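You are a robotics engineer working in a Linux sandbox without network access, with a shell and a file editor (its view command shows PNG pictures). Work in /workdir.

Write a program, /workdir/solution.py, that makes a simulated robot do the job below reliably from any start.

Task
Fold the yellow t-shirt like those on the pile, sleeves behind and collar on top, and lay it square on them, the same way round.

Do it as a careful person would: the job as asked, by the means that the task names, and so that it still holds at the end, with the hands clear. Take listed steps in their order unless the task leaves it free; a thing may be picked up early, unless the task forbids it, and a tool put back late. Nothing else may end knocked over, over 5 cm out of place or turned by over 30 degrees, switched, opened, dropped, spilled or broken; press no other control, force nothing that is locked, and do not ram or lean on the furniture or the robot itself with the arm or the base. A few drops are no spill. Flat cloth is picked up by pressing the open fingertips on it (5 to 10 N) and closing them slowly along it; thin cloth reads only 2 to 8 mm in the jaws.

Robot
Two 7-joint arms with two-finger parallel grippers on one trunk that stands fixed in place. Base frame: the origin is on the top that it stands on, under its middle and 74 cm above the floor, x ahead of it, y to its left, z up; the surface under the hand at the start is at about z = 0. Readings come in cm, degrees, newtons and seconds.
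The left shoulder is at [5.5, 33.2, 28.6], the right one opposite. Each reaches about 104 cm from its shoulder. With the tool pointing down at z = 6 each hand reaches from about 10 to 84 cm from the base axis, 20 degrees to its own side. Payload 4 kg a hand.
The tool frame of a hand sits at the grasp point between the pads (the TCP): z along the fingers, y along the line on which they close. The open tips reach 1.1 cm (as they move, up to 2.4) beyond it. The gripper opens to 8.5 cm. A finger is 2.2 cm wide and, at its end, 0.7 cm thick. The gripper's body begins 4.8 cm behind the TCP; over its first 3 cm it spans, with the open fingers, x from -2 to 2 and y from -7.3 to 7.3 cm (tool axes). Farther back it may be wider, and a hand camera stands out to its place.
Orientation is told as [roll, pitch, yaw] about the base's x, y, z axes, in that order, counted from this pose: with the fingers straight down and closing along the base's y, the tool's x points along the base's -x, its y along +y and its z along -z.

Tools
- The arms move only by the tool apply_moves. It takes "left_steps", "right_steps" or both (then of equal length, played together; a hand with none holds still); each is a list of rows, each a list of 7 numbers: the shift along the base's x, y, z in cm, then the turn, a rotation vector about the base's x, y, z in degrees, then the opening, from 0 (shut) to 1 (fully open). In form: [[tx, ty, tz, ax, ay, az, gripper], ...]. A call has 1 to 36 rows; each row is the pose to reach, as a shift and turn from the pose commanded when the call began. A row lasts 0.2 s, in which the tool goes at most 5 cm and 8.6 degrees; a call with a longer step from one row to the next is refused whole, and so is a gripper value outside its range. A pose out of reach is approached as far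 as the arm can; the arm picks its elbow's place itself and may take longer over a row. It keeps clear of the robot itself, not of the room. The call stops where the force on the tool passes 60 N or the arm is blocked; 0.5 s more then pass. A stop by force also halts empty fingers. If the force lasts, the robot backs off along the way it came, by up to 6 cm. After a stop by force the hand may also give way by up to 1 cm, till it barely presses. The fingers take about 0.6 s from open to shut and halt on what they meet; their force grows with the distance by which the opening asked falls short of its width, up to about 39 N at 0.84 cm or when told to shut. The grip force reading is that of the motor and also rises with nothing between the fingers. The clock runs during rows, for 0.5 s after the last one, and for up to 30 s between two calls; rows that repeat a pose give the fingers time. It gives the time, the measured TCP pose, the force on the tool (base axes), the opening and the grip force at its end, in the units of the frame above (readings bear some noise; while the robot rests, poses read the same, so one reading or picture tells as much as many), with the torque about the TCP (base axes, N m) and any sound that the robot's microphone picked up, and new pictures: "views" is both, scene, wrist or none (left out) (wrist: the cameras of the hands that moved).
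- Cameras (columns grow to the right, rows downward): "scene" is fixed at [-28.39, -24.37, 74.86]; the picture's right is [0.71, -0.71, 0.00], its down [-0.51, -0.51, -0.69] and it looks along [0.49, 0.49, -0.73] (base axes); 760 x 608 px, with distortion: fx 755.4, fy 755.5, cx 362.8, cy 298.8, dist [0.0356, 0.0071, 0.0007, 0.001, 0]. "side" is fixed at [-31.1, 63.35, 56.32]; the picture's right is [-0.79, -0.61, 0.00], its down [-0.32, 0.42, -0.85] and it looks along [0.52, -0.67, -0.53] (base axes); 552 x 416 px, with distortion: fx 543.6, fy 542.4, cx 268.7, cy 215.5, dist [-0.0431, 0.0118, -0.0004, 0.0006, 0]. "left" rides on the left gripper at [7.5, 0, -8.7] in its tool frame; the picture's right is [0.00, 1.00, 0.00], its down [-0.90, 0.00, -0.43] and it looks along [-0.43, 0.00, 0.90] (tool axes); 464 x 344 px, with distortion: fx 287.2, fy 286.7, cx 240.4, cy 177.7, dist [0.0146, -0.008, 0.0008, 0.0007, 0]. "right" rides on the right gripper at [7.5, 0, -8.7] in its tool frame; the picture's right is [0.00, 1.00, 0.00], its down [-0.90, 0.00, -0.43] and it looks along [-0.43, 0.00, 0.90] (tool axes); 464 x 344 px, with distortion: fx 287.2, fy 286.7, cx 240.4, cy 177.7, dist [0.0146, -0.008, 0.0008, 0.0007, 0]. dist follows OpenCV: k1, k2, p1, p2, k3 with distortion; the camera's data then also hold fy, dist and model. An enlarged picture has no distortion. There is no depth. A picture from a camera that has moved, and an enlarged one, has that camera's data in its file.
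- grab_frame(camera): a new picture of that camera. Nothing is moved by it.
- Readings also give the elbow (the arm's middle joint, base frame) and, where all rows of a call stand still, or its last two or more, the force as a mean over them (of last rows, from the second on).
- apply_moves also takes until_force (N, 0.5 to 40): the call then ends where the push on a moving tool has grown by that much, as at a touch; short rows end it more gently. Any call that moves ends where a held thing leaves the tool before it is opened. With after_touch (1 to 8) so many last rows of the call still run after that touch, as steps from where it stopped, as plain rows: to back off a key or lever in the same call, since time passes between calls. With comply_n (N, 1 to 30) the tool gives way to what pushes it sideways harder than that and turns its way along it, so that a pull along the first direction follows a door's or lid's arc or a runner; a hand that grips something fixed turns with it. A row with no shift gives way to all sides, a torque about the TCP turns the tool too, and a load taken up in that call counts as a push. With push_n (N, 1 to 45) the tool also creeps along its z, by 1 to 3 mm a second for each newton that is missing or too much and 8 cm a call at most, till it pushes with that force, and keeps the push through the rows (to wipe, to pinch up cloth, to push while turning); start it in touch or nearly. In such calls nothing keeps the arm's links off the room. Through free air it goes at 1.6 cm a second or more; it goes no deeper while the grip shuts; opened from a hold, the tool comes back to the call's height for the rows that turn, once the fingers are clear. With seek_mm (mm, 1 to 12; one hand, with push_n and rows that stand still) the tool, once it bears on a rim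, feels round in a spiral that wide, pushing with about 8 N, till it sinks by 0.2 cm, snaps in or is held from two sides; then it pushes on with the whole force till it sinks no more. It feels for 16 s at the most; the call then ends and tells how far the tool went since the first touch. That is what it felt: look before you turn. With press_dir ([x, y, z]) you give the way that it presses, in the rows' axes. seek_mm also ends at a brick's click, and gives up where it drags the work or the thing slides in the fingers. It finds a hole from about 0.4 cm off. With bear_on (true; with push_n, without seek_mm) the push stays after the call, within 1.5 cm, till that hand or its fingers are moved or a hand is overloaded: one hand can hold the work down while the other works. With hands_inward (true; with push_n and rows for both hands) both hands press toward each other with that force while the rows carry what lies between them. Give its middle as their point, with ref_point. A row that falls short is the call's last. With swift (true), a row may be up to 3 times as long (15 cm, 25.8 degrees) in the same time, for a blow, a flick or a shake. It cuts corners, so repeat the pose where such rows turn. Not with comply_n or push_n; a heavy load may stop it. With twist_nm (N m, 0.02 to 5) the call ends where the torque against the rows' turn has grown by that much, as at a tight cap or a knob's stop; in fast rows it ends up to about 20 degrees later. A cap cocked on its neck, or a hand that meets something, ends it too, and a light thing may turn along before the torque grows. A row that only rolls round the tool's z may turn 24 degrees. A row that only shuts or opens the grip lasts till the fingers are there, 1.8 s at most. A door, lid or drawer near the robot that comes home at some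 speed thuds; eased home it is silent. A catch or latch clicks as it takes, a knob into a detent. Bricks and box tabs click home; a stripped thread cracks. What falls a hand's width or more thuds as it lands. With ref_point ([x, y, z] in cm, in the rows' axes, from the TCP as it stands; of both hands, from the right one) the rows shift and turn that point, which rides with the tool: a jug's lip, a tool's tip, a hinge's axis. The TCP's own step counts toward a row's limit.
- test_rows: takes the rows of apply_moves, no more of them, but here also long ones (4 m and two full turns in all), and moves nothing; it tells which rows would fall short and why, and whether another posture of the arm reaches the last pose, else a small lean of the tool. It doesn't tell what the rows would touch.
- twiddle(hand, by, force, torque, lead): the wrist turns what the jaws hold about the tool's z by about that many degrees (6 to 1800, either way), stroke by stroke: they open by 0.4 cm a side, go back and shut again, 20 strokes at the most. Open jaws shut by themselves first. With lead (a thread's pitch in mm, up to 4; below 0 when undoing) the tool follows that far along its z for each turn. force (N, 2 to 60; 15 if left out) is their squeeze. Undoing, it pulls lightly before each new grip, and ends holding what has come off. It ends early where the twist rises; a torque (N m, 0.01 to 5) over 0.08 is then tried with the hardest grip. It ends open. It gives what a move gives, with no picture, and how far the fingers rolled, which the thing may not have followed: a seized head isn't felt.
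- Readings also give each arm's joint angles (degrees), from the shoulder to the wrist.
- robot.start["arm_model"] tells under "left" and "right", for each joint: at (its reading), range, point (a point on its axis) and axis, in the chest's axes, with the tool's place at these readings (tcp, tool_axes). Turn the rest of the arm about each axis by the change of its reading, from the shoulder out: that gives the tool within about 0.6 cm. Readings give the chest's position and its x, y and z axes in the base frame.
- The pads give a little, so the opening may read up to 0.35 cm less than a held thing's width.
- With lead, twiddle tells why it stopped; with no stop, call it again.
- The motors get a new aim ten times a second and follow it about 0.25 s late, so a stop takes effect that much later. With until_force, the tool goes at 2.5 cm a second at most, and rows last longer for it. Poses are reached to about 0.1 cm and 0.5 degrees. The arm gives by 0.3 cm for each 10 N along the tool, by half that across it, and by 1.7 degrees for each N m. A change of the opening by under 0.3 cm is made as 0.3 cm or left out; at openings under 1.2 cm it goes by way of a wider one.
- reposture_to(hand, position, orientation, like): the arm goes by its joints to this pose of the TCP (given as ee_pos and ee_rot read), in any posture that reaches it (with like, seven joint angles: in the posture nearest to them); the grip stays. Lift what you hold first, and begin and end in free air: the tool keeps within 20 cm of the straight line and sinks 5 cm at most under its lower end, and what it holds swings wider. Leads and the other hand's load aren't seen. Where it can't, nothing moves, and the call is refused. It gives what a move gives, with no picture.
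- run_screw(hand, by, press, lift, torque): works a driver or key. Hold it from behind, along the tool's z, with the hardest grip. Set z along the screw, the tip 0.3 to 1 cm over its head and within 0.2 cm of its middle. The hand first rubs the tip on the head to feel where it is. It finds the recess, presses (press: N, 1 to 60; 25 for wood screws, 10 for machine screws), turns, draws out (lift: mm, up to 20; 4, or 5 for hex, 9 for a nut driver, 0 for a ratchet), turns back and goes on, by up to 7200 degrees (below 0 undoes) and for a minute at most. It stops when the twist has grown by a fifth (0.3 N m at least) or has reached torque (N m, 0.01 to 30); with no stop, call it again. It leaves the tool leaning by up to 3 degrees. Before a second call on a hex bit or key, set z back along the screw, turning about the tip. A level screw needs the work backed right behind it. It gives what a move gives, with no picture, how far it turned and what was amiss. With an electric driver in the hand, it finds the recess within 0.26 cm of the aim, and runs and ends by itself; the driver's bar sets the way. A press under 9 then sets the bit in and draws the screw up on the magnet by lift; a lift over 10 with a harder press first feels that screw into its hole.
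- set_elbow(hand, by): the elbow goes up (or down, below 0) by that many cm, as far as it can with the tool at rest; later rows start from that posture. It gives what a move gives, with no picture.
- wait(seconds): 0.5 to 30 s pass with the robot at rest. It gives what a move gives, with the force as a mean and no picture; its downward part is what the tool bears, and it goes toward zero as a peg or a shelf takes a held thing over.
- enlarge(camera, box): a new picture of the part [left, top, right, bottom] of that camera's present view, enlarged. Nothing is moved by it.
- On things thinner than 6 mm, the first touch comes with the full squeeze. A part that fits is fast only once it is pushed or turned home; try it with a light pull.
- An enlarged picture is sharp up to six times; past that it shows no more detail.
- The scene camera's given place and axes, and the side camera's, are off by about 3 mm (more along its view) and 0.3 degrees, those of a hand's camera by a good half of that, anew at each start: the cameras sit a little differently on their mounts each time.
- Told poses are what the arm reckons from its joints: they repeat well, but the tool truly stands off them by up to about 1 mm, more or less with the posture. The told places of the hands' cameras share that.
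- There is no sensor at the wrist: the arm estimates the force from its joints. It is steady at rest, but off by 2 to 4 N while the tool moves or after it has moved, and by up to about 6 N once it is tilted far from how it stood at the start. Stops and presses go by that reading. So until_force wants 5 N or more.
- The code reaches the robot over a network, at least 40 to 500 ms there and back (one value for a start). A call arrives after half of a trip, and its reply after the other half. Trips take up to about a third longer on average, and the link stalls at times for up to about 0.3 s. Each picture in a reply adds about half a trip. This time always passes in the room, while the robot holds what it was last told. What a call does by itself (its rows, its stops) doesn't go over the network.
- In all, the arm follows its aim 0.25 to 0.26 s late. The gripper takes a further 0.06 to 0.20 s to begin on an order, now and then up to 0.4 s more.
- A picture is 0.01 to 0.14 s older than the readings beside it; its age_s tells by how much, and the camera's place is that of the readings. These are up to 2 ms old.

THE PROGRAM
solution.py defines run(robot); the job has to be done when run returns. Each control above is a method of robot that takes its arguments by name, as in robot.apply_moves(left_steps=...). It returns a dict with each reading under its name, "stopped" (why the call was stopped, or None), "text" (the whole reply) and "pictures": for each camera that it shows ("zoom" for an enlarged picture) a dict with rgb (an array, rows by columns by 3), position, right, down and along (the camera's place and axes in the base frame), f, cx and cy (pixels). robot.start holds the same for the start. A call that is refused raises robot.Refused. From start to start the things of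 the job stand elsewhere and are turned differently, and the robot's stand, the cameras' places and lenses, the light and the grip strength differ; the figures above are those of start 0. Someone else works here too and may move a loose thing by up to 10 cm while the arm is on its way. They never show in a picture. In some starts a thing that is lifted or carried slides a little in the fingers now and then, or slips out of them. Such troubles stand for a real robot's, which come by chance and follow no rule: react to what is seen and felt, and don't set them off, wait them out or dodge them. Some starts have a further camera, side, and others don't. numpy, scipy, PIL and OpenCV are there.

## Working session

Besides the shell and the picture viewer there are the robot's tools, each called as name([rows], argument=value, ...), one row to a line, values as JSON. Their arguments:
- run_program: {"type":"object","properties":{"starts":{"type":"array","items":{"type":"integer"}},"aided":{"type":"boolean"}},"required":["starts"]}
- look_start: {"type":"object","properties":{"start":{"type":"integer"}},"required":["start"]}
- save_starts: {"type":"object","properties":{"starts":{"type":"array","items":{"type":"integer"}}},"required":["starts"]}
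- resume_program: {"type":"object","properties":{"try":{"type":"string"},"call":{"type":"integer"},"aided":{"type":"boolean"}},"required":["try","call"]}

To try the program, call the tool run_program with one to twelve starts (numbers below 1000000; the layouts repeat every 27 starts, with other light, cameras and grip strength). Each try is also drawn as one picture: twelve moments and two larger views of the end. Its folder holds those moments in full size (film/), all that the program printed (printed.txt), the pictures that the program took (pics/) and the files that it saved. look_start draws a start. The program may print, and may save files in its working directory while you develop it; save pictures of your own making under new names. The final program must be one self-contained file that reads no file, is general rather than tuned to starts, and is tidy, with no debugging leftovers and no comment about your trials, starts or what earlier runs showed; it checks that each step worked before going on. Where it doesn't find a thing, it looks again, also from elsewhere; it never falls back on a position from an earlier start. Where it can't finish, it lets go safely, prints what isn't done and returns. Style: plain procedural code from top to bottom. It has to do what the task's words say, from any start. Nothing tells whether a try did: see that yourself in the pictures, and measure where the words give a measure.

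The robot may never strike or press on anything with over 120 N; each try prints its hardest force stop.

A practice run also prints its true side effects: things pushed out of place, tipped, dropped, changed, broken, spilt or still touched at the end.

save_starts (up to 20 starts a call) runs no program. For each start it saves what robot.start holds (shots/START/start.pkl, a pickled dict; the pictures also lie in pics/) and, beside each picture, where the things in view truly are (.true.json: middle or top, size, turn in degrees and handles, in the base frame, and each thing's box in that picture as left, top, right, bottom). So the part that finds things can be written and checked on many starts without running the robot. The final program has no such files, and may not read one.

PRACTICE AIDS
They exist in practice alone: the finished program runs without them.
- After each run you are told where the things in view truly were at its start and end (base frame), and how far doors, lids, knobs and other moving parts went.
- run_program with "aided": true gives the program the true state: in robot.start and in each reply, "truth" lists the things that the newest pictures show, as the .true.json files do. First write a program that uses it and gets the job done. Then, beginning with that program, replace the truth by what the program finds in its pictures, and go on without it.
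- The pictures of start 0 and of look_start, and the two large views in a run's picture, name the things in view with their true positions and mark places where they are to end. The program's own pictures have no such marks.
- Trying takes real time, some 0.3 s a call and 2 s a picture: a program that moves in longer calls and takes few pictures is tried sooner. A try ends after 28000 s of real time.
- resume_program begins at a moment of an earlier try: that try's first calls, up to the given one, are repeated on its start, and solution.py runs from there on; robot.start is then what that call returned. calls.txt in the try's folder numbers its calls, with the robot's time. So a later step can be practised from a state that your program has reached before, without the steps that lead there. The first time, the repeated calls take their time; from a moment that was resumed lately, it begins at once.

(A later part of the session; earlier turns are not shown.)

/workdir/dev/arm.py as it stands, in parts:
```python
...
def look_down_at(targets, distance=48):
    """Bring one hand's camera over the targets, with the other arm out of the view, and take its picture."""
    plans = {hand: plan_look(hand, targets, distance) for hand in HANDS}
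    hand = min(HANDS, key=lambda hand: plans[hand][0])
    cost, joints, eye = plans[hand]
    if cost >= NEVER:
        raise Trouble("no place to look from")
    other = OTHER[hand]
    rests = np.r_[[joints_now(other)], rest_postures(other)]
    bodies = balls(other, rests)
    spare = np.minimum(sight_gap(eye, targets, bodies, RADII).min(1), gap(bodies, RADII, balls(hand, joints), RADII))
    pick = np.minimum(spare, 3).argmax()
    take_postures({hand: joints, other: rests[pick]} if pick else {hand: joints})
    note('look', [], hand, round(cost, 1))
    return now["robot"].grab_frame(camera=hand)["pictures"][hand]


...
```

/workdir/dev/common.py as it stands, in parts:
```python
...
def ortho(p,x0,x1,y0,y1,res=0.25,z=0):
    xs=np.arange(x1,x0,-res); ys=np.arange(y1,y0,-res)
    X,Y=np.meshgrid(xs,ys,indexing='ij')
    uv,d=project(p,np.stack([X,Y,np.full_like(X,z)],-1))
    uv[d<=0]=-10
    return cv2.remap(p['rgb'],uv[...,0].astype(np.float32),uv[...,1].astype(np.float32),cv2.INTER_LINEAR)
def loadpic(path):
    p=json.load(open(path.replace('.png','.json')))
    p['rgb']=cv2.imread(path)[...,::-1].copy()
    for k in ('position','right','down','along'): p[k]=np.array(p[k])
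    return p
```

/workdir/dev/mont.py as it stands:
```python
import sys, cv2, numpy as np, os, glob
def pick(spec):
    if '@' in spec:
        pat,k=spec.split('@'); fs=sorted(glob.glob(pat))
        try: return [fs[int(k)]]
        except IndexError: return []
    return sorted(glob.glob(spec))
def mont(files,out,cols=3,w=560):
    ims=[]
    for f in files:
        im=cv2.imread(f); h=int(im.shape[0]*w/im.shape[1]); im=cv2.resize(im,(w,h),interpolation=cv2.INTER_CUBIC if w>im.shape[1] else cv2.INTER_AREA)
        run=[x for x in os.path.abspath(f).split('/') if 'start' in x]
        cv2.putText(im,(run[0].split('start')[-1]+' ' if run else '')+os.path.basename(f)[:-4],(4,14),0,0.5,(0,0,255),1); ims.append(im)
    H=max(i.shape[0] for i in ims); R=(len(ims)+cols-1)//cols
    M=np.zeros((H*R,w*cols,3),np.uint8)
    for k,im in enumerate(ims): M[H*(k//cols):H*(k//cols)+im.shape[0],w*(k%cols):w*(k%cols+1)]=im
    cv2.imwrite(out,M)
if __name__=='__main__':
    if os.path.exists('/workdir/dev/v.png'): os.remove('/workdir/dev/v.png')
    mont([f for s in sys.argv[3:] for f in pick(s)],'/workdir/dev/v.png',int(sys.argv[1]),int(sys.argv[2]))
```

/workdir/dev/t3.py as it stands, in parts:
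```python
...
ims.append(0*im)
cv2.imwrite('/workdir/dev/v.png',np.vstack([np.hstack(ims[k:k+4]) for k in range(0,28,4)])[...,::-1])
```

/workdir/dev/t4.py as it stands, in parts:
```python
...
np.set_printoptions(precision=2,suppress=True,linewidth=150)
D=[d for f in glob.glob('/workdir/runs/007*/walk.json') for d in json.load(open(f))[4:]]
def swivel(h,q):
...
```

run_program(starts=[5,32,59,86,113,140,167,194,221,248,275,302], aided=true)

```text
start 5: the program ran to its end; ended at 216 s after 63 calls; force stops 0; side effects: tee is still touched; picture: runs/010_start5/film.png
truly, at the start (base frame, cm): yellow t-shirt middle [13.5, 16.2, 2.3], its own corners (two of the hem, then the upper outer ends) [[4.6, 14.3, 0.2], [11.5, 8.3, 1.5], [18.9, 7.3, 1.1], [10.0, 26.3, 0.1]], the middle of its top edge [24.2, 12.7, 1.4], 24% lying open; folded white t-shirt middle [29.8, -20.4, 3.0], turned -63.0 degrees; folded teal t-shirt middle [29.9, -19.5, 1.0], turned -66.0 degrees
truly, at the end (base frame, cm): yellow t-shirt middle [15.8, 24.8, 2.7], its own corners (two of the hem, then the upper outer ends) [[11.4, 34.9, 0.2], [12.0, 21.6, 0.1], [20.6, 26.9, 4.1], [13.0, 22.2, 2.5]], the middle of its top edge [17.3, 25.9, 0.2], 20% lying open; folded white t-shirt middle [29.8, -20.4, 3.0], turned -63.0 degrees; folded teal t-shirt middle [29.9, -19.5, 1.0], turned -66.0 degrees

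start 32: the program crashed; ended at 107 s after 31 calls; force stops 0; side effects: none; picture: runs/010_start32/film.png
truly, at the start (base frame, cm): yellow t-shirt middle [13.5, 16.2, 2.3], its own corners (two of the hem, then the upper outer ends) [[4.6, 14.3, 0.2], [11.5, 8.3, 1.5], [18.9, 7.3, 1.1], [10.0, 26.3, 0.1]], the middle of its top edge [24.2, 12.8, 1.4], 24% lying open; folded white t-shirt middle [29.8, -20.3, 3.0], turned -63.0 degrees; folded teal t-shirt middle [29.9, -19.5, 1.0], turned -66.0 degrees
truly, at the end (base frame, cm): yellow t-shirt middle [35.6, 20.2, 0.7], its own corners (two of the hem, then the upper outer ends) [[53.2, 24.8, 0.5], [52.2, 7.5, 1.5], [28.9, 25.6, 2.3], [31.6, 41.5, 1.0]], the middle of its top edge [21.7, 22.0, 0.5], 67% lying open
Traceback (most recent call last):
  File "solution.py", line 9, in run
    side(o,a,1,w,s2); side(o,a,-1,w,s2); look(o,a,w=15,dist=42)
                      ~~~~^^^^^^^^^^^^^
  File "/workdir/dev/acts.py", line 56, in side
    for g in ([[G[0]],[G[1]]] if single else [G]): carry('side',g,opening=0.35)
                                                   ~~~~~^^^^^^^^^^^^^^^^^^^^^^^
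  File "/workdir/dev/acts.py", line 11, in carry
    take_postures({h:p['joints'] for h,p in plan.items()})
    ~~~~~~~~~~~~~^^^^^^^^^^^^^^^^^^^^^^^^^^^^^^^^^^^^^^^^^
  File "/workdir/dev/arm.py", line 310, in take_postures
    follow_route(hand, route)
    ~~~~~~~~~~~~^^^^^^^^^^^^^
  File "/workdir/dev/arm.py", line 273, in follow_route
    now["reply"] = now["robot"].reposture_to(hand=hand, position=tcp.tolist(), orientation=angles.tolist(), like=joints.tolist())
                   ~~~~~~~~~~~~~~~~~~~~~~~~~^^^^^^^^^^^^^^^^^^^^^^^^^^^^^^^^^^^^^^^^^^^^^^^^^^^^^^^^^^^^^^^^^^^^^^^^^^^^^^^^^^^^^
Refused: it found no way there; nothing moved

start 59: the program ran to its end; ended at 200 s after 57 calls; force stops 0; side effects: none; picture: runs/010_start59/film.png
truly, at the start (base frame, cm): yellow t-shirt middle [13.5, 16.2, 2.3], its own corners (two of the hem, then the upper outer ends) [[4.6, 14.3, 0.2], [11.5, 8.3, 1.5], [18.9, 7.3, 1.1], [10.0, 26.3, 0.1]], the middle of its top edge [24.2, 12.7, 1.4], 24% lying open; folded white t-shirt middle [29.8, -20.4, 3.0], turned -63.0 degrees; folded teal t-shirt middle [29.9, -19.5, 1.0], turned -66.0 degrees
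truly, at the end (base frame, cm): yellow t-shirt middle [26.3, -21.8, 5.9], its own corners (two of the hem, then the upper outer ends) [[36.0, -9.8, 3.4], [39.7, -20.1, 7.0], [23.3, -21.1, 5.6], [22.7, -26.8, 5.1]], the middle of its top edge [28.2, -21.0, 5.7], 27% lying open; folded white t-shirt middle [29.8, -20.4, 3.0], turned -63.0 degrees; folded teal t-shirt middle [29.9, -19.5, 1.0], turned -66.0 degrees

start 86: the program ran to its end; ended at 211 s after 62 calls; force stops 0; side effects: none; picture: runs/010_start86/film.png
truly, at the start (base frame, cm): yellow t-shirt middle [13.5, 16.2, 2.3], its own corners (two of the hem, then the upper outer ends) [[4.6, 14.3, 0.2], [11.5, 8.3, 1.5], [18.9, 7.3, 1.1], [10.0, 26.3, 0.1]], the middle of its top edge [24.2, 12.7, 1.4], 24% lying open; folded white t-shirt middle [29.8, -20.4, 3.0], turned -63.0 degrees; folded teal t-shirt middle [29.9, -19.5, 1.0], turned -66.0 degrees
truly, at the end (base frame, cm): yellow t-shirt middle [46.5, 3.1, 2.4], its own corners (two of the hem, then the upper outer ends) [[51.7, 5.7, 0.2], [49.8, -1.7, 0.3], [49.9, 3.7, 1.0], [46.5, 1.1, 1.5]], the middle of its top edge [55.4, 3.5, 0.2], 26% lying open; folded white t-shirt middle [29.8, -20.4, 3.0], turned -63.0 degrees; folded teal t-shirt middle [29.9, -19.5, 1.0], turned -66.0 degrees

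start 113: the program crashed; ended at 111 s after 38 calls; force stops 1, the hardest at 69 N; side effects: none; picture: runs/010_start113/film.png
truly, at the start (base frame, cm): yellow t-shirt middle [13.5, 16.2, 2.3], its own corners (two of the hem, then the upper outer ends) [[4.6, 14.3, 0.2], [11.5, 8.3, 1.5], [18.9, 7.3, 1.1], [10.0, 26.3, 0.1]], the middle of its top edge [24.2, 12.8, 1.4], 24% lying open; folded white t-shirt middle [29.8, -20.3, 3.0], turned -63.0 degrees; folded teal t-shirt middle [29.9, -19.5, 1.0], turned -66.0 degrees
truly, at the end (base frame, cm): yellow t-shirt middle [37.5, 19.3, 0.9], its own corners (two of the hem, then the upper outer ends) [[54.9, 25.8, 0.8], [45.5, 0.8, 0.2], [30.9, 23.5, 2.6], [32.2, 30.8, 3.5]], the middle of its top edge [25.4, 19.8, 0.4], 57% lying open; folded teal t-shirt middle [29.9, -19.5, 1.0], turned -66.0 degrees; folded white t-shirt middle [29.8, -20.3, 3.0], turned -63.0 degrees
Traceback (most recent call last):
  File "solution.py", line 9, in run
    side(o,a,1,w,s2); side(o,a,-1,w,s2); look(o,a,w=15,dist=42)
                      ~~~~^^^^^^^^^^^^^
  File "/workdir/dev/acts.py", line 56, in side
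    for g in ([[G[0]],[G[1]]] if single else [G]): carry('side',g,opening=0.35)
                                                   ~~~~~^^^^^^^^^^^^^^^^^^^^^^^
  File "/workdir/dev/acts.py", line 11, in carry
    take_postures({h:p['joints'] for h,p in plan.items()})
    ~~~~~~~~~~~~~^^^^^^^^^^^^^^^^^^^^^^^^^^^^^^^^^^^^^^^^^
  File "/workdir/dev/arm.py", line 310, in take_postures
    follow_route(hand, route)
    ~~~~~~~~~~~~^^^^^^^^^^^^^
  File "/workdir/dev/arm.py", line 273, in follow_route
    now["reply"] = now["robot"].reposture_to(hand=hand, position=tcp.tolist(), orientation=angles.tolist(), like=joints.tolist())
                   ~~~~~~~~~~~~~~~~~~~~~~~~~^^^^^^^^^^^^^^^^^^^^^^^^^^^^^^^^^^^^^^^^^^^^^^^^^^^^^^^^^^^^^^^^^^^^^^^^^^^^^^^^^^^^^
Refused: it found no way there; nothing moved

start 140: the program crashed; ended at 89 s after 26 calls; force stops 0; side effects: none; picture: runs/010_start140/film.png
truly, at the start (base frame, cm): yellow t-shirt middle [13.5, 16.2, 2.3], its own corners (two of the hem, then the upper outer ends) [[4.6, 14.3, 0.2], [11.5, 8.3, 1.5], [18.9, 7.3, 1.1], [10.0, 26.3, 0.1]], the middle of its top edge [24.2, 12.8, 1.4], 24% lying open; folded white t-shirt middle [29.8, -20.3, 3.0], turned -63.0 degrees; folded teal t-shirt middle [29.9, -19.5, 1.0], turned -66.0 degrees
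truly, at the end (base frame, cm): yellow t-shirt middle [34.2, 19.5, 0.9], its own corners (two of the hem, then the upper outer ends) [[49.7, 17.1, 0.2], [46.3, 14.5, 0.1], [25.0, 24.3, 1.6], [29.6, 40.0, 1.0]], the middle of its top edge [21.5, 19.9, 0.5], 59% lying open; folded white t-shirt middle [29.8, -20.3, 3.0], turned -63.0 degrees; folded teal t-shirt middle [29.9, -19.5, 1.0], turned -66.0 degrees
Traceback (most recent call last):
  File "solution.py", line 9, in run
    side(o,a,1,w,s2); side(o,a,-1,w,s2); look(o,a,w=15,dist=42)
    ~~~~^^^^^^^^^^^^
  File "/workdir/dev/acts.py", line 56, in side
    for g in ([[G[0]],[G[1]]] if single else [G]): carry('side',g,opening=0.35)
                                                   ~~~~~^^^^^^^^^^^^^^^^^^^^^^^
  File "/workdir/dev/acts.py", line 10, in carry
    if cost>=NEVER: raise Trouble('infeasible '+tag)
                    ^^^^^^^^^^^^^^^^^^^^^^^^^^^^^^^^
arm.Trouble: infeasible side

start 167: the program crashed; ended at 136 s after 39 calls; force stops 0; side effects: none; picture: runs/010_start167/film.png
truly, at the start (base frame, cm): yellow t-shirt middle [13.5, 16.2, 2.3], its own corners (two of the hem, then the upper outer ends) [[4.6, 14.3, 0.2], [11.5, 8.3, 1.5], [18.9, 7.3, 1.1], [10.0, 26.3, 0.1]], the middle of its top edge [24.2, 12.8, 1.4], 24% lying open; folded white t-shirt middle [29.8, -20.3, 3.0], turned -63.0 degrees; folded teal t-shirt middle [29.9, -19.5, 1.0], turned -66.0 degrees
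truly, at the end (base frame, cm): yellow t-shirt middle [35.2, 16.8, 1.0], its own corners (two of the hem, then the upper outer ends) [[53.7, 19.3, 0.5], [50.2, 8.6, 3.1], [27.4, 22.0, 2.4], [24.4, 14.5, 2.7]], the middle of its top edge [19.2, 21.6, 0.2], 44% lying open; folded teal t-shirt middle [29.9, -19.5, 1.0], turned -66.0 degrees; folded white t-shirt middle [29.8, -20.3, 3.0], turned -63.0 degrees
Traceback (most recent call last):
  File "solution.py", line 9, in run
    side(o,a,1,w,s2); side(o,a,-1,w,s2); look(o,a,w=15,dist=42)
                                         ~~~~^^^^^^^^^^^^^^^^^^
  File "/workdir/dev/acts.py", line 31, in look
    return look_down_at(at_height([o+s*a+t*b for s in np.linspace(s0,s1,4) for t in np.linspace(-w,w,4)],0),dist)
  File "/workdir/dev/arm.py", line 422, in look_down_at
    take_postures({hand: joints, other: rests[pick]} if pick else {hand: joints})
    ~~~~~~~~~~~~~^^^^^^^^^^^^^^^^^^^^^^^^^^^^^^^^^^^^^^^^^^^^^^^^^^^^^^^^^^^^^^^^
  File "/workdir/dev/arm.py", line 310, in take_postures
    follow_route(hand, route)
    ~~~~~~~~~~~~^^^^^^^^^^^^^
  File "/workdir/dev/arm.py", line 273, in follow_route
    now["reply"] = now["robot"].reposture_to(hand=hand, position=tcp.tolist(), orientation=angles.tolist(), like=joints.tolist())
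                   ~~~~~~~~~~~~~~~~~~~~~~~~~^^^^^^^^^^^^^^^^^^^^^^^^^^^^^^^^^^^^^^^^^^^^^^^^^^^^^^^^^^^^^^^^^^^^^^^^^^^^^^^^^^^^^
Refused: it found no way there; nothing moved

start 194: the program ran to its end; ended at 199 s after 53 calls; force stops 0; side effects: none; picture: runs/010_start194/film.png
truly, at the start (base frame, cm): yellow t-shirt middle [13.5, 16.2, 2.3], its own corners (two of the hem, then the upper outer ends) [[4.6, 14.3, 0.2], [11.5, 8.3, 1.5], [18.9, 7.3, 1.1], [10.0, 26.3, 0.1]], the middle of its top edge [24.2, 12.7, 1.4], 24% lying open; folded white t-shirt middle [29.8, -20.4, 3.0], turned -63.0 degrees; folded teal t-shirt middle [29.9, -19.5, 1.0], turned -66.0 degrees
truly, at the end (base frame, cm): yellow t-shirt middle [26.2, -21.8, 6.1], its own corners (two of the hem, then the upper outer ends) [[32.4, -12.8, 4.9], [39.2, -19.5, 5.3], [24.8, -17.1, 6.5], [29.6, -24.0, 5.2]], the middle of its top edge [24.6, -22.4, 6.9], 21% lying open; folded white t-shirt middle [29.8, -20.4, 3.0], turned -63.0 degrees; folded teal t-shirt middle [29.9, -19.5, 1.0], turned -66.0 degrees

start 221: the program ran to its end; ended at 215 s after 56 calls; force stops 0; side effects: tee is still touched; picture: runs/010_start221/film.png
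truly, at the start (base frame, cm): yellow t-shirt middle [13.5, 16.2, 2.3], its own corners (two of the hem, then the upper outer ends) [[4.6, 14.3, 0.2], [11.5, 8.3, 1.5], [18.9, 7.3, 1.1], [10.0, 26.3, 0.1]], the middle of its top edge [24.2, 12.8, 1.4], 24% lying open; folded white t-shirt middle [29.8, -20.3, 3.0], turned -63.0 degrees; folded teal t-shirt middle [29.9, -19.5, 1.0], turned -66.0 degrees
truly, at the end (base frame, cm): yellow t-shirt middle [13.2, 23.1, 2.8], its own corners (two of the hem, then the upper outer ends) [[5.6, 27.6, 0.6], [7.9, 19.2, 0.9], [15.4, 26.4, 2.1], [10.3, 21.4, 3.4]], the middle of its top edge [13.8, 24.5, 1.4], 20% lying open; folded white t-shirt middle [29.8, -20.3, 3.0], turned -63.0 degrees; folded teal t-shirt middle [29.9, -19.5, 1.0], turned -66.0 degrees

start 248: the program ran to its end; ended at 204 s after 65 calls; force stops 0; side effects: none; picture: runs/010_start248/film.png
truly, at the start (base frame, cm): yellow t-shirt middle [13.5, 16.2, 2.3], its own corners (two of the hem, then the upper outer ends) [[4.6, 14.3, 0.2], [11.5, 8.3, 1.5], [18.9, 7.3, 1.1], [10.0, 26.3, 0.1]], the middle of its top edge [24.2, 12.8, 1.4], 24% lying open; folded white t-shirt middle [29.8, -20.3, 3.0], turned -63.0 degrees; folded teal t-shirt middle [29.9, -19.5, 1.0], turned -66.0 degrees
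truly, at the end (base frame, cm): yellow t-shirt middle [30.7, -18.0, 5.3], its own corners (two of the hem, then the upper outer ends) [[32.8, -5.9, 0.2], [35.5, -9.9, 0.3], [38.5, -19.3, 5.8], [30.4, -9.1, 5.2]], the middle of its top edge [27.3, -21.1, 7.4], 31% lying open; folded white t-shirt middle [29.8, -20.3, 3.0], turned -63.0 degrees; folded teal t-shirt middle [29.9, -19.5, 1.0], turned -66.0 degrees

start 275: the program crashed; ended at 98 s after 30 calls; force stops 0; side effects: none; picture: runs/010_start275/film.png
truly, at the start (base frame, cm): yellow t-shirt middle [13.5, 16.2, 2.3], its own corners (two of the hem, then the upper outer ends) [[4.6, 14.3, 0.2], [11.5, 8.3, 1.5], [18.9, 7.3, 1.1], [10.0, 26.3, 0.1]], the middle of its top edge [24.2, 12.8, 1.4], 24% lying open; folded white t-shirt middle [29.8, -20.3, 3.0], turned -63.0 degrees; folded teal t-shirt middle [29.9, -19.5, 1.0], turned -66.0 degrees
truly, at the end (base frame, cm): yellow t-shirt middle [35.1, 13.3, 0.9], its own corners (two of the hem, then the upper outer ends) [[48.9, 3.6, 0.2], [42.2, 0.2, 0.1], [26.5, 24.1, 2.2], [40.8, 31.9, 1.4]], the middle of its top edge [23.0, 19.0, 0.5], 56% lying open; folded white t-shirt middle [29.8, -20.3, 3.0], turned -63.0 degrees; folded teal t-shirt middle [29.9, -19.5, 1.0], turned -66.0 degrees
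Traceback (most recent call last):
  File "solution.py", line 9, in run
    side(o,a,1,w,s2); side(o,a,-1,w,s2); look(o,a,w=15,dist=42)
                      ~~~~^^^^^^^^^^^^^
  File "/workdir/dev/acts.py", line 56, in side
    for g in ([[G[0]],[G[1]]] if single else [G]): carry('side',g,opening=0.35)
                                                   ~~~~~^^^^^^^^^^^^^^^^^^^^^^^
  File "/workdir/dev/acts.py", line 10, in carry
    if cost>=NEVER: raise Trouble('infeasible '+tag)
                    ^^^^^^^^^^^^^^^^^^^^^^^^^^^^^^^^
arm.Trouble: infeasible side

start 302: the program ran to its end; ended at 192 s after 57 calls; force stops 0; side effects: none; picture: runs/010_start302/film.png
truly, at the start (base frame, cm): yellow t-shirt middle [13.5, 16.2, 2.3], its own corners (two of the hem, then the upper outer ends) [[4.6, 14.3, 0.2], [11.5, 8.3, 1.5], [18.9, 7.3, 1.1], [10.0, 26.3, 0.1]], the middle of its top edge [24.2, 12.8, 1.4], 24% lying open; folded white t-shirt middle [29.8, -20.3, 3.0], turned -63.0 degrees; folded teal t-shirt middle [29.9, -19.5, 1.0], turned -66.0 degrees
truly, at the end (base frame, cm): yellow t-shirt middle [47.7, 0.3, 3.6], its own corners (two of the hem, then the upper outer ends) [[47.9, 5.0, 0.1], [47.7, -5.1, 0.1], [48.4, 2.5, 1.4], [46.5, -6.0, 0.6]], the middle of its top edge [53.0, 0.5, 0.2], 17% lying open; folded white t-shirt middle [29.8, -20.3, 3.0], turned -63.0 degrees; folded teal t-shirt middle [29.9, -19.5, 1.0], turned -66.0 degrees
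```

```bash
cd /workdir; cat > dev/looks.py <<'E'
import sys,glob,re; sys.path.insert(0,'/workdir/dev')
from common import *
# ortho views of the grab_frame looks of several runs:  box res slice per_row runprefix [starts]
rows=[]
x0,x1,y0,y1=[float(v) for v in sys.argv[1].split(',')]; res=float(sys.argv[2]); sel=eval('np.s_['+sys.argv[3]+']'); per=int(sys.argv[4])
ds=sorted(glob.glob('/workdir/runs/'+sys.argv[5]+'_start*'),key=lambda d:int(re.findall(r'start(\d+)',d)[0]))
if sys.argv[6:]: ds=[d for d in ds if re.findall(r'start(\d+)',d)[0] in sys.argv[6:]]
for d in ds:
    r=[]; grabs={int(l.split()[0]) for l in open(d+'/calls.txt') if 'grab_frame' in l}
    for f in sorted(glob.glob(d+'/pics/*_left.png')+glob.glob(d+'/pics/*_right.png')):
        p=loadpic(f); k=int(f.split('/')[-1][:3])
        if p['position'][2]>33 and k and (k-1 in grabs or k in grabs):
            o=ortho(p,x0,x1,y0,y1,res,0.5); o=np.clip(o*(170/np.percentile(o.max(2),95)),0,255).astype(np.uint8); cv2.putText(o,d.split('start')[-1]+' '+f.split('/')[-1][:5],(3,14),0,0.5,(255,0,0),1); r.append(o)
    rows.append(r[sel])
n=max(len(r) for r in rows); z=0*o
rows=[np.hstack(r+[z]*(n-len(r))) for r in rows]
while len(rows)%per: rows.append(0*rows[0])
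cv2.imwrite('/workdir/dev/v.png',np.vstack([np.hstack(rows[k:k+per]) for k in range(0,len(rows),per)])[...,::-1])
E
python dev/looks.py 8,60,-10,46 0.24 0:4 2 010; grep -h -B3 -A3 "stopped\|force on" runs/010_start113/log.txt | grep -v own | cut -c1-220 | tail -22
```

```text
[9s t=3.5] move True 
     right [16.02, 15.09, 7.11] [-0.3, 0.1, -6.1] F [2.3, -1.0, 1.2] open 5.13 [76, 41, -3, 95, 3, 45, 94]
[56s t=6.0] move False stopped in row 6 (right hand): the force on the tool changed by as much as was asked; the 
     right [16.04, 15.15, 3.89] [0.2, 0.2, -6.1] F [1.3, -3.1, 4.0] open 5.13 [76, 44, -3, 97, 3, 40, 93]
[103s t=8.6] move True 
--
     left [30.99, 31.94, 11.29] [1.1, -10.9, 167.4] F [7.4, 41.4, -25.6] open 0.29 [4, 20, 2, 128, 0, 43, 10]
     SHORT ['left hand out of reach, approached as far as the arm can: row 5 (row 5: the arm would meet the other arm; short by 0.5 cm and 0.0 degrees)']
[611s t=110.8] move False stopped in row 4 (right hand): the force on the tool passed its limit at 69 N (the reading
     left [30.97, 32.4, 12.96] [1.5, -11.2, 168.0] F [0.8, 5.9, -3.0] open 8.51 [4, 17, 2, 127, 0, 47, 11]
[611s t=110.8] === side 2.9 {'right': ([52.9, 25.3, 0.1], [0.33, -0.08, -0.94], 0)} 
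```

View /workdir/dev/v.png

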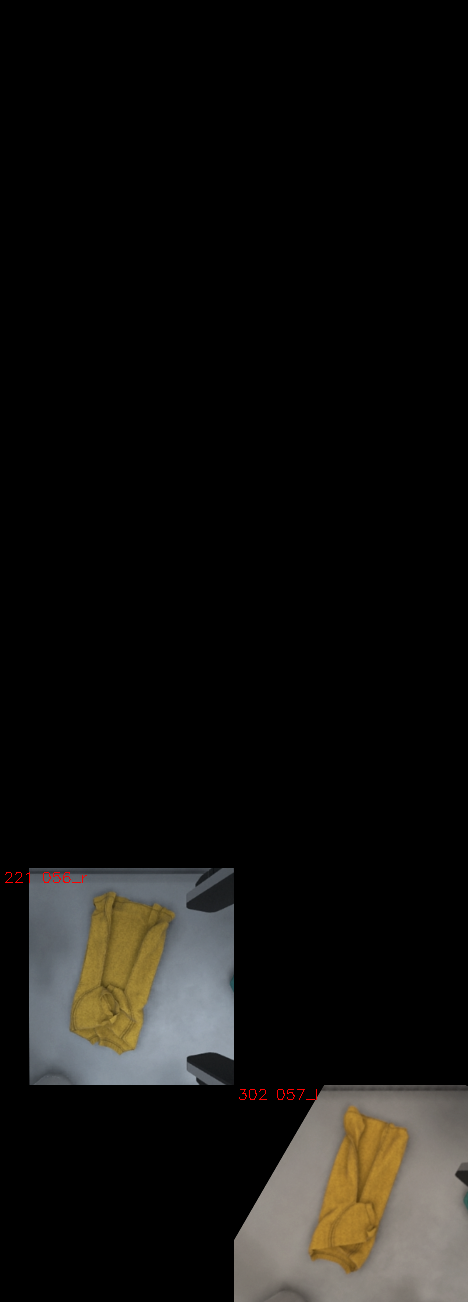

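```bash
cd /workdir; ls runs/010_start5/pics/*.png | xargs -n1 basename | tr '\n' ' '; sed -i "s/ and k and (k-1 in grabs or k in grabs)/ and k and not glob.glob(f[:f.rindex('_')]+'_scene.png')/" dev/looks.py; python dev/looks.py 8,60,-10,46 0.24 0:4 2 010
```

```text
000_left.png 000_right.png 000_scene.png 000_side.png 017_right.png 032_right.png 059_left.png 073_left.png 079_right.png 080_right.png 080_scene.png 087_left.png 
```

View /workdir/dev/v.png

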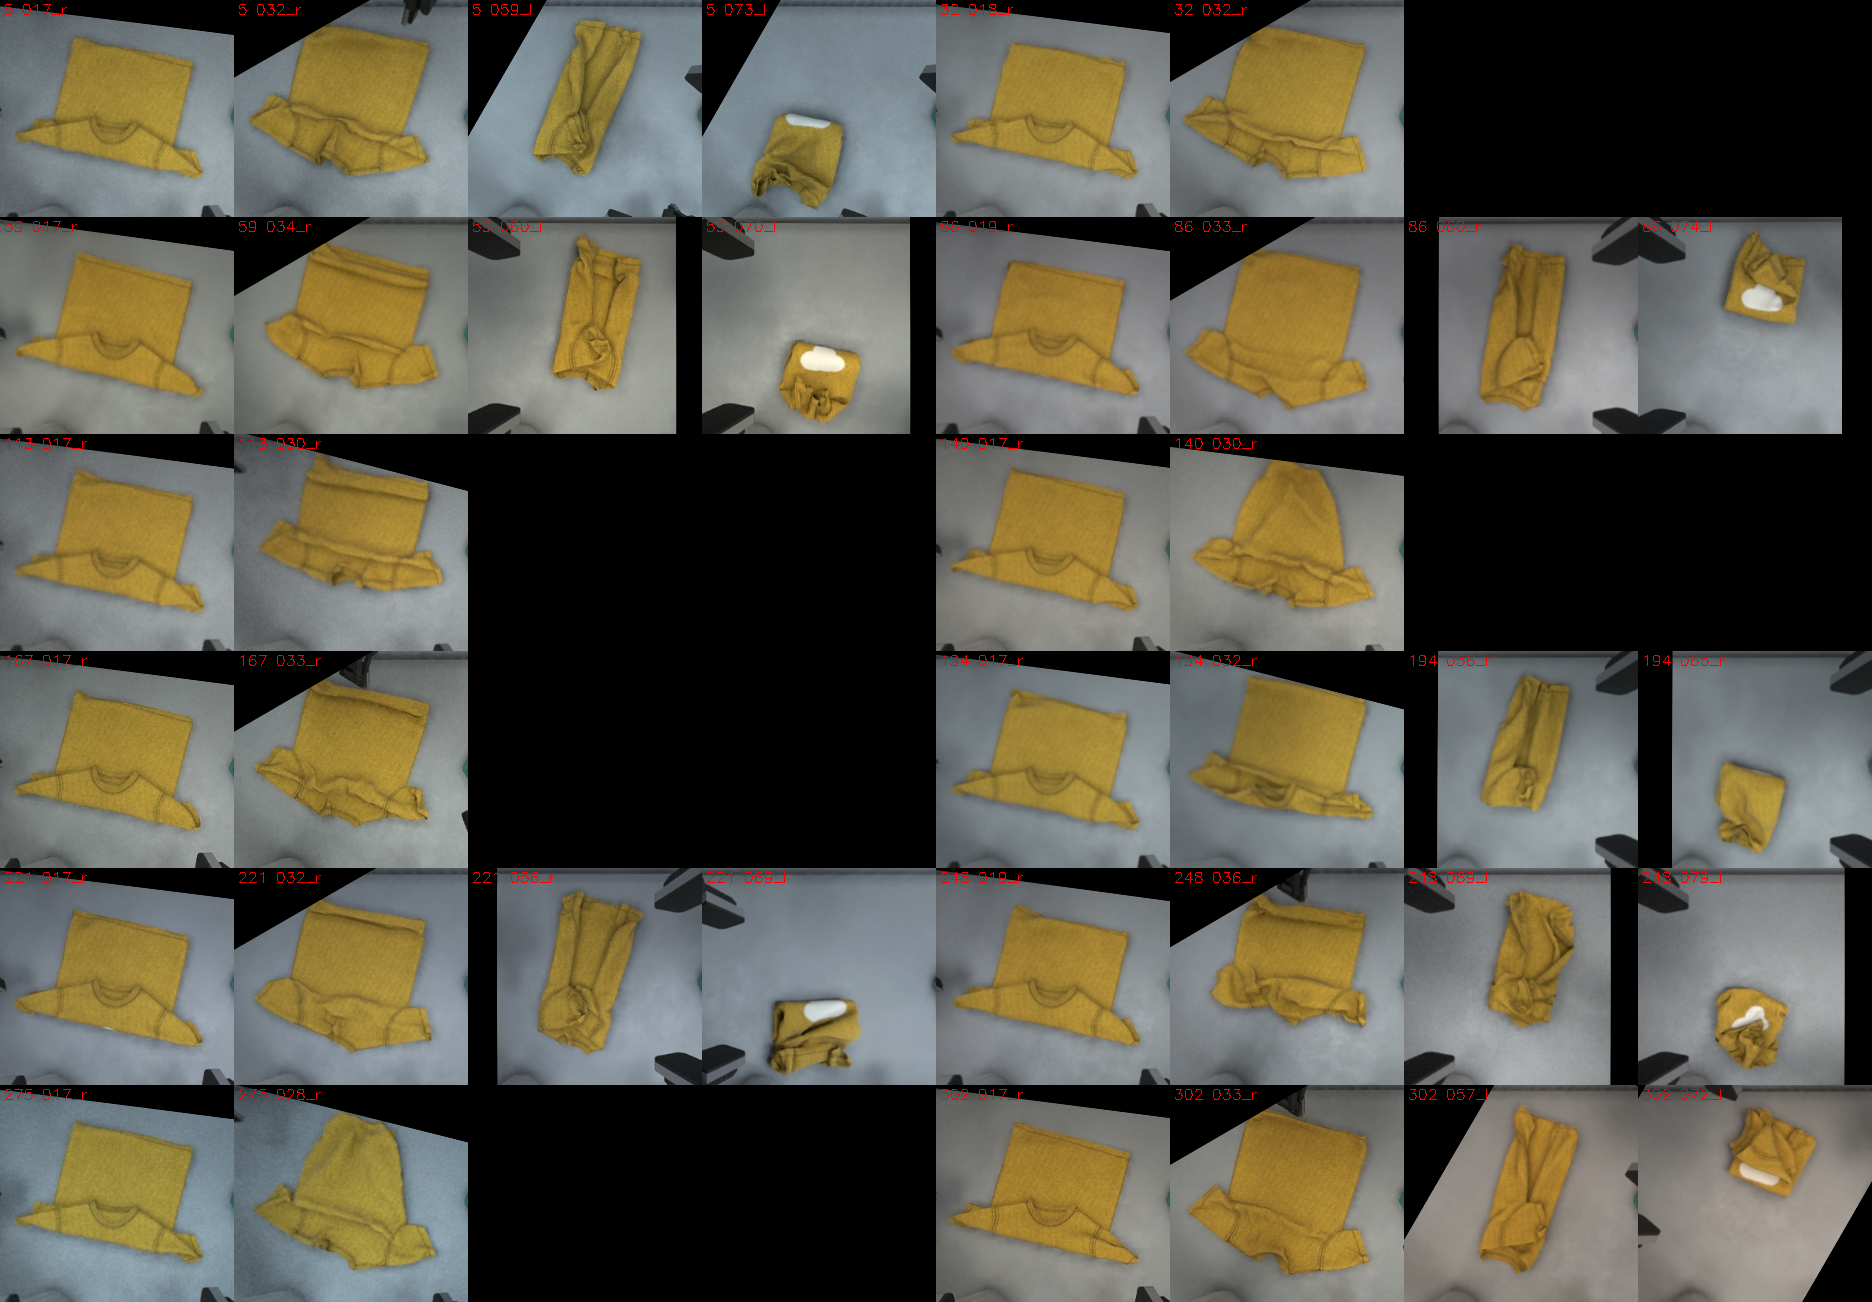

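```bash
cd /workdir; python dev/looks.py 4,60,-8,46 0.115 1:4 1 010 86 221; grep -A40 "=== half" runs/010_start221/log.txt | grep -v "^\[.*hop" | cut -c1-200 | head -24; grep "hop" runs/010_start221/log.txt | head -12 | cut -c1-100
```

```text
[665s t=151.8] === half 7.1 {'left': ([50.9, 20.2, 0.1], [0.17, 0.05, -0.98], 120), 'right': ([47.9, 7.9, 0.1], [0.04, 0.17, -0.98], 0)} 
[695s t=177.2] move True 
     left [50.63, 20.01, 2.78] [0.0, -10.3, 16.2] F [-1.2, 0.2, 8.7] open 3.38 [24, 40, 5, 112, 8, 20, 137]
     right [47.9, 7.55, 2.82] [0.1, -9.9, 75.9] F [-0.9, 0.4, 7.7] open 3.49 [52, 50, 18, 87, -32, 40, -121]
     own [[53.3, 19.8, 0.8], [49.9, 7.3, 0.4], [26.5, 22.5, 1.3], [23.0, 18.7, 3.2]] neck [17.4, 21.2, 1.4] open 0.52 top 4.0
[713s t=179.2] move True 
     left [50.66, 20.06, 2.88] [-0.2, -10.4, 16.0] F [-1.1, 1.8, 6.8] open 0.47 [24, 40, 5, 112, 8, 20, 137]
     right [47.81, 7.67, 2.92] [0.0, -9.8, 76.0] F [-1.7, 2.6, 6.3] open 0.25 [52, 50, 18, 87, -31, 40, -121]
     own [[53.5, 21.0, 0.8], [48.5, 7.7, 0.4], [27.0, 22.0, 1.1], [23.8, 18.0, 3.2]] neck [17.7, 21.0, 1.3] open 0.51 top 3.9
[748s t=183.5] move True 
     left [18.72, 28.77, 4.44] [1.9, 33.0, 16.6] F [-1.6, -0.1, 1.2] open 0.43 [-13, 40, -19, 136, 4, 38, 155]
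     right [14.8, 15.85, 4.51] [11.7, -6.6, 75.4] F [-0.6, 1.2, 0.4] open 0.25 [81, 42, 13, 104, -38, 36, -144]
     own [[19.9, 29.1, 1.3], [14.9, 15.9, 1.8], [25.4, 23.1, 1.1], [22.0, 18.0, 1.2]] neck [16.7, 21.0, 0.2] open 0.21 top 6.2
[763s t=185.6] move True 
     left [18.67, 28.81, 12.48] [1.7, 32.9, 16.5] F [-1.5, 0.4, -3.0] open 8.53 [-19, 26, -24, 133, 0, 55, 158]
     right [14.85, 15.78, 12.52] [11.7, -6.9, 74.9] F [1.5, 2.5, -0.3] open 8.5 [85, 33, 19, 101, -32, 46, -152]
     own [[18.1, 28.8, 4.2], [15.8, 15.6, 2.9], [25.5, 23.1, 1.0], [22.2, 18.0, 1.2]] neck [16.8, 20.7, 0.3] open 0.23 top 6.1
[776s t=192.7] look left 2.7 
[778s t=192.7] === transfer 1.2 {'right': ([25.1, 18.8, 0.4], [0.0, 0.0, -1.0], 0)} 
[805s t=201.2] move True 
     right [25.02, 19.05, 3.24] [-0.1, 0.7, -103.6] F [-2.5, 0.6, 11.2] open 3.38 [69, 50, -1, 83, 1, 46, 6]
     own [[17.7, 28.4, 4.8], [15.7, 15.8, 3.1], [25.5, 23.2, 1.0], [22.4, 18.0, 0.4]] neck [16.8, 20.7, 0.3] open 0.23 top 5.1
[840s t=203.0] move True 
     right [24.97, 19.18, 3.36] [-0.5, 0.6, -103.5] F [-2.2, 2.1, 12.2] open 0.86 [68, 50, -2, 83, 1, 47, 6]
[3s t=2.6] hop [-2. -0. -2.  0.  2. -0. -1.] 33 
[104s t=23.5] hop [ 1. -0.  1. -0. -0.  0. -0.] 273 
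[110s t=28.1] hop [ 0. -0. -0. -0.  0.  0. -0.] 73 
[224s t=45.6] hop [-4.  0. -5. -0.  1.  0. -0.] 117 
[229s t=49.6] hop [ 1. -0.  1.  0. -1. -0.  1.] 59 
[237s t=57.0] hop [-1. -0. -2. -0.  2. -0. -1.] 130 
[420s t=76.5] hop [-1. -0. -1. -0.  1. -0. -1.] 45 
[424s t=79.2] hop [ 1. -0.  2.  0. -1. -0.  1.] 45 
[429s t=85.0] hop [-1. -0. -2.  0.  1. -0. -1.] 96 
[435s t=89.2] hop [-1.  0. -1.  0.  1. -0. -1.] 61 
[438s t=91.7] hop [ 1. -0.  1. -0. -0. -0.  0.] 36 
[442s t=95.1] hop [ 2. -0.  2.  0. -1.  0.  1.] 51 
```

View /workdir/dev/v.png

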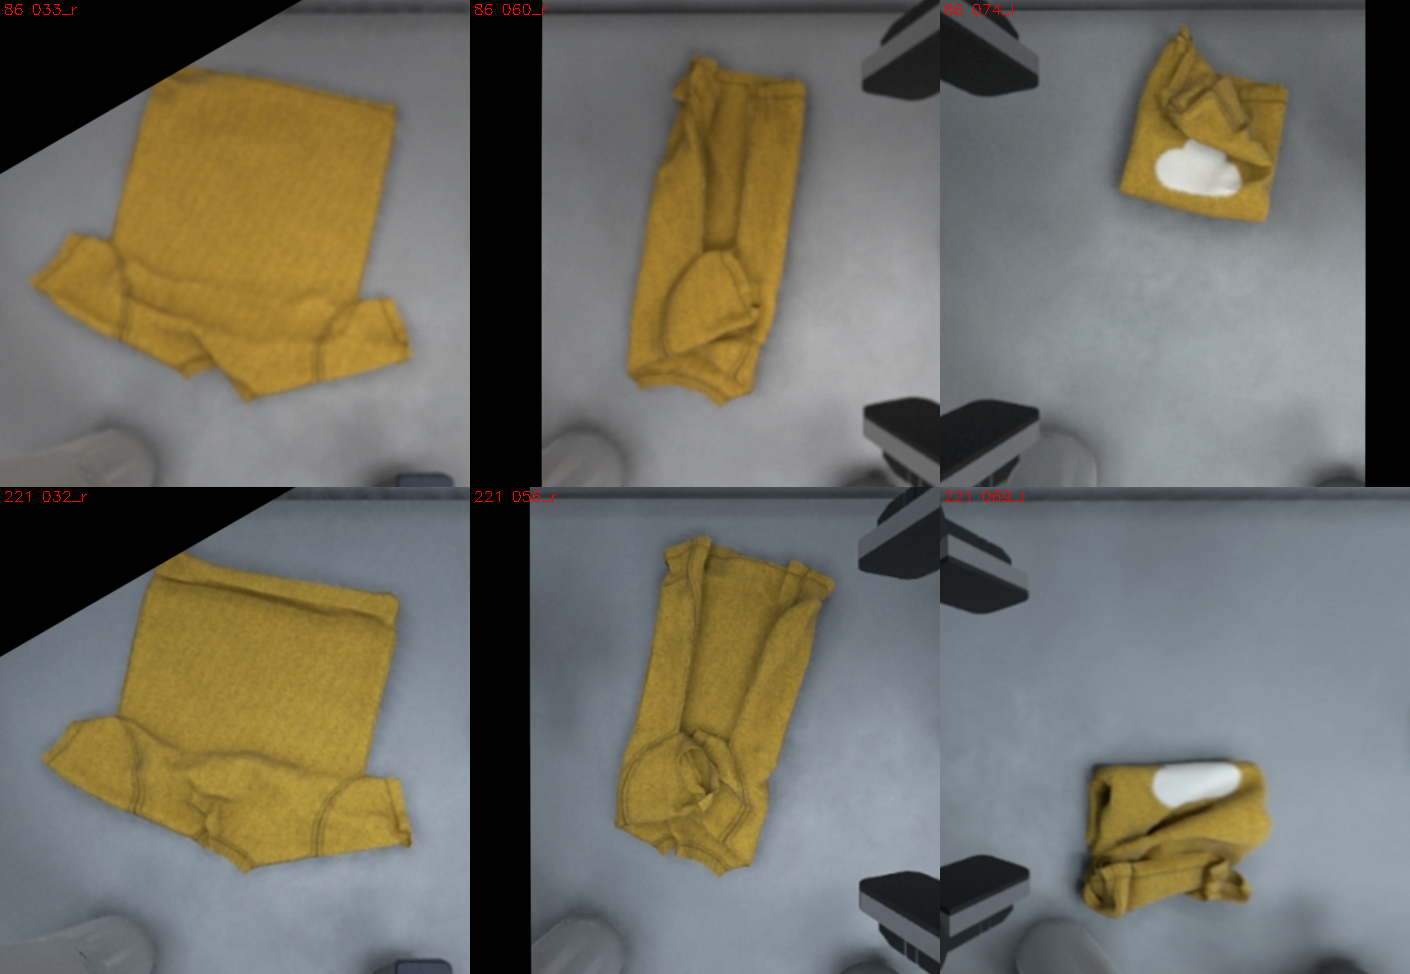

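```bash
cd /workdir; for s in 32 167; do tail -9 runs/010_start$s/log.txt | grep -v own | cut -c1-200; echo; done; python dev/mont.py 4 460 'runs/010_start32/film/*@-1' 'runs/010_start167/film/*@-1' 'runs/010_start59/pics/*t.png@-1' 'runs/010_start194/pics/*t.png@-1'; ls runs/010_start32/film
```

```text
     right [28.59, 24.59, 3.71] [-0.1, 0.1, 161.1] F [-1.9, 0.5, 2.0] open 0.24 [70, 57, 2, 65, -2, 58, -86]
     left [49.77, 8.05, 3.84] [-4.4, -20.2, -17.9] F [-0.1, 1.1, -0.2] open 0.24 [26, 39, -4, 116, 28, 5, 142]
[513s t=93.8] move True 
     right [28.53, 24.52, 12.61] [0.1, 0.0, 161.1] F [-1.1, -0.5, 0.4] open 8.53 [70, 51, 2, 61, -2, 68, -86]
     left [49.77, 7.99, 12.54] [-4.3, -20.4, -18.0] F [0.1, -2.0, -0.3] open 8.48 [15, 30, -20, 113, 29, 21, 143]
[513s t=93.8] === side 6.1 {'left': ([32.1, 40.4, 0.1], [-0.16, 0.06, -0.98], 0), 'right': ([51.6, 24.6, 0.1], [0.16, -0.06, -0.98], 0)} 
[527s t=106.9] hop [ 4. -0.  4. -0. -0.  0.  0.] 239 

[666s t=128.6] move True 
     left [25.22, 14.94, 3.79] [-11.9, -7.1, 164.3] F [-0.4, 0.1, 1.7] open 0.36 [51, 33, 2, 129, 10, 31, -42]
     right [51.53, 16.43, 3.83] [20.4, -14.0, -19.2] F [-1.4, -1.1, -0.7] open 0.32 [48, 52, -3, 85, 20, 20, 97]
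[680s t=130.7] move True 
     left [25.14, 14.96, 12.5] [-11.7, -7.1, 164.4] F [-1.0, 0.7, -1.7] open 8.52 [50, 20, 0, 124, 8, 48, -39]
     right [51.55, 16.46, 12.55] [20.4, -14.1, -19.1] F [-1.5, -0.3, -0.9] open 8.52 [45, 44, -7, 82, 19, 31, 100]
[686s t=135.4] hop [ 1.  0.  1. -0. -0.  0.  0.] 76 

00_0s.png
01_6s.png
02_21s.png
03_29s.png
04_38s.png
05_46s.png
06_63s.png
07_72s.png
08_78s.png
09_89s.png
10_107s.png
11_107s.png
```

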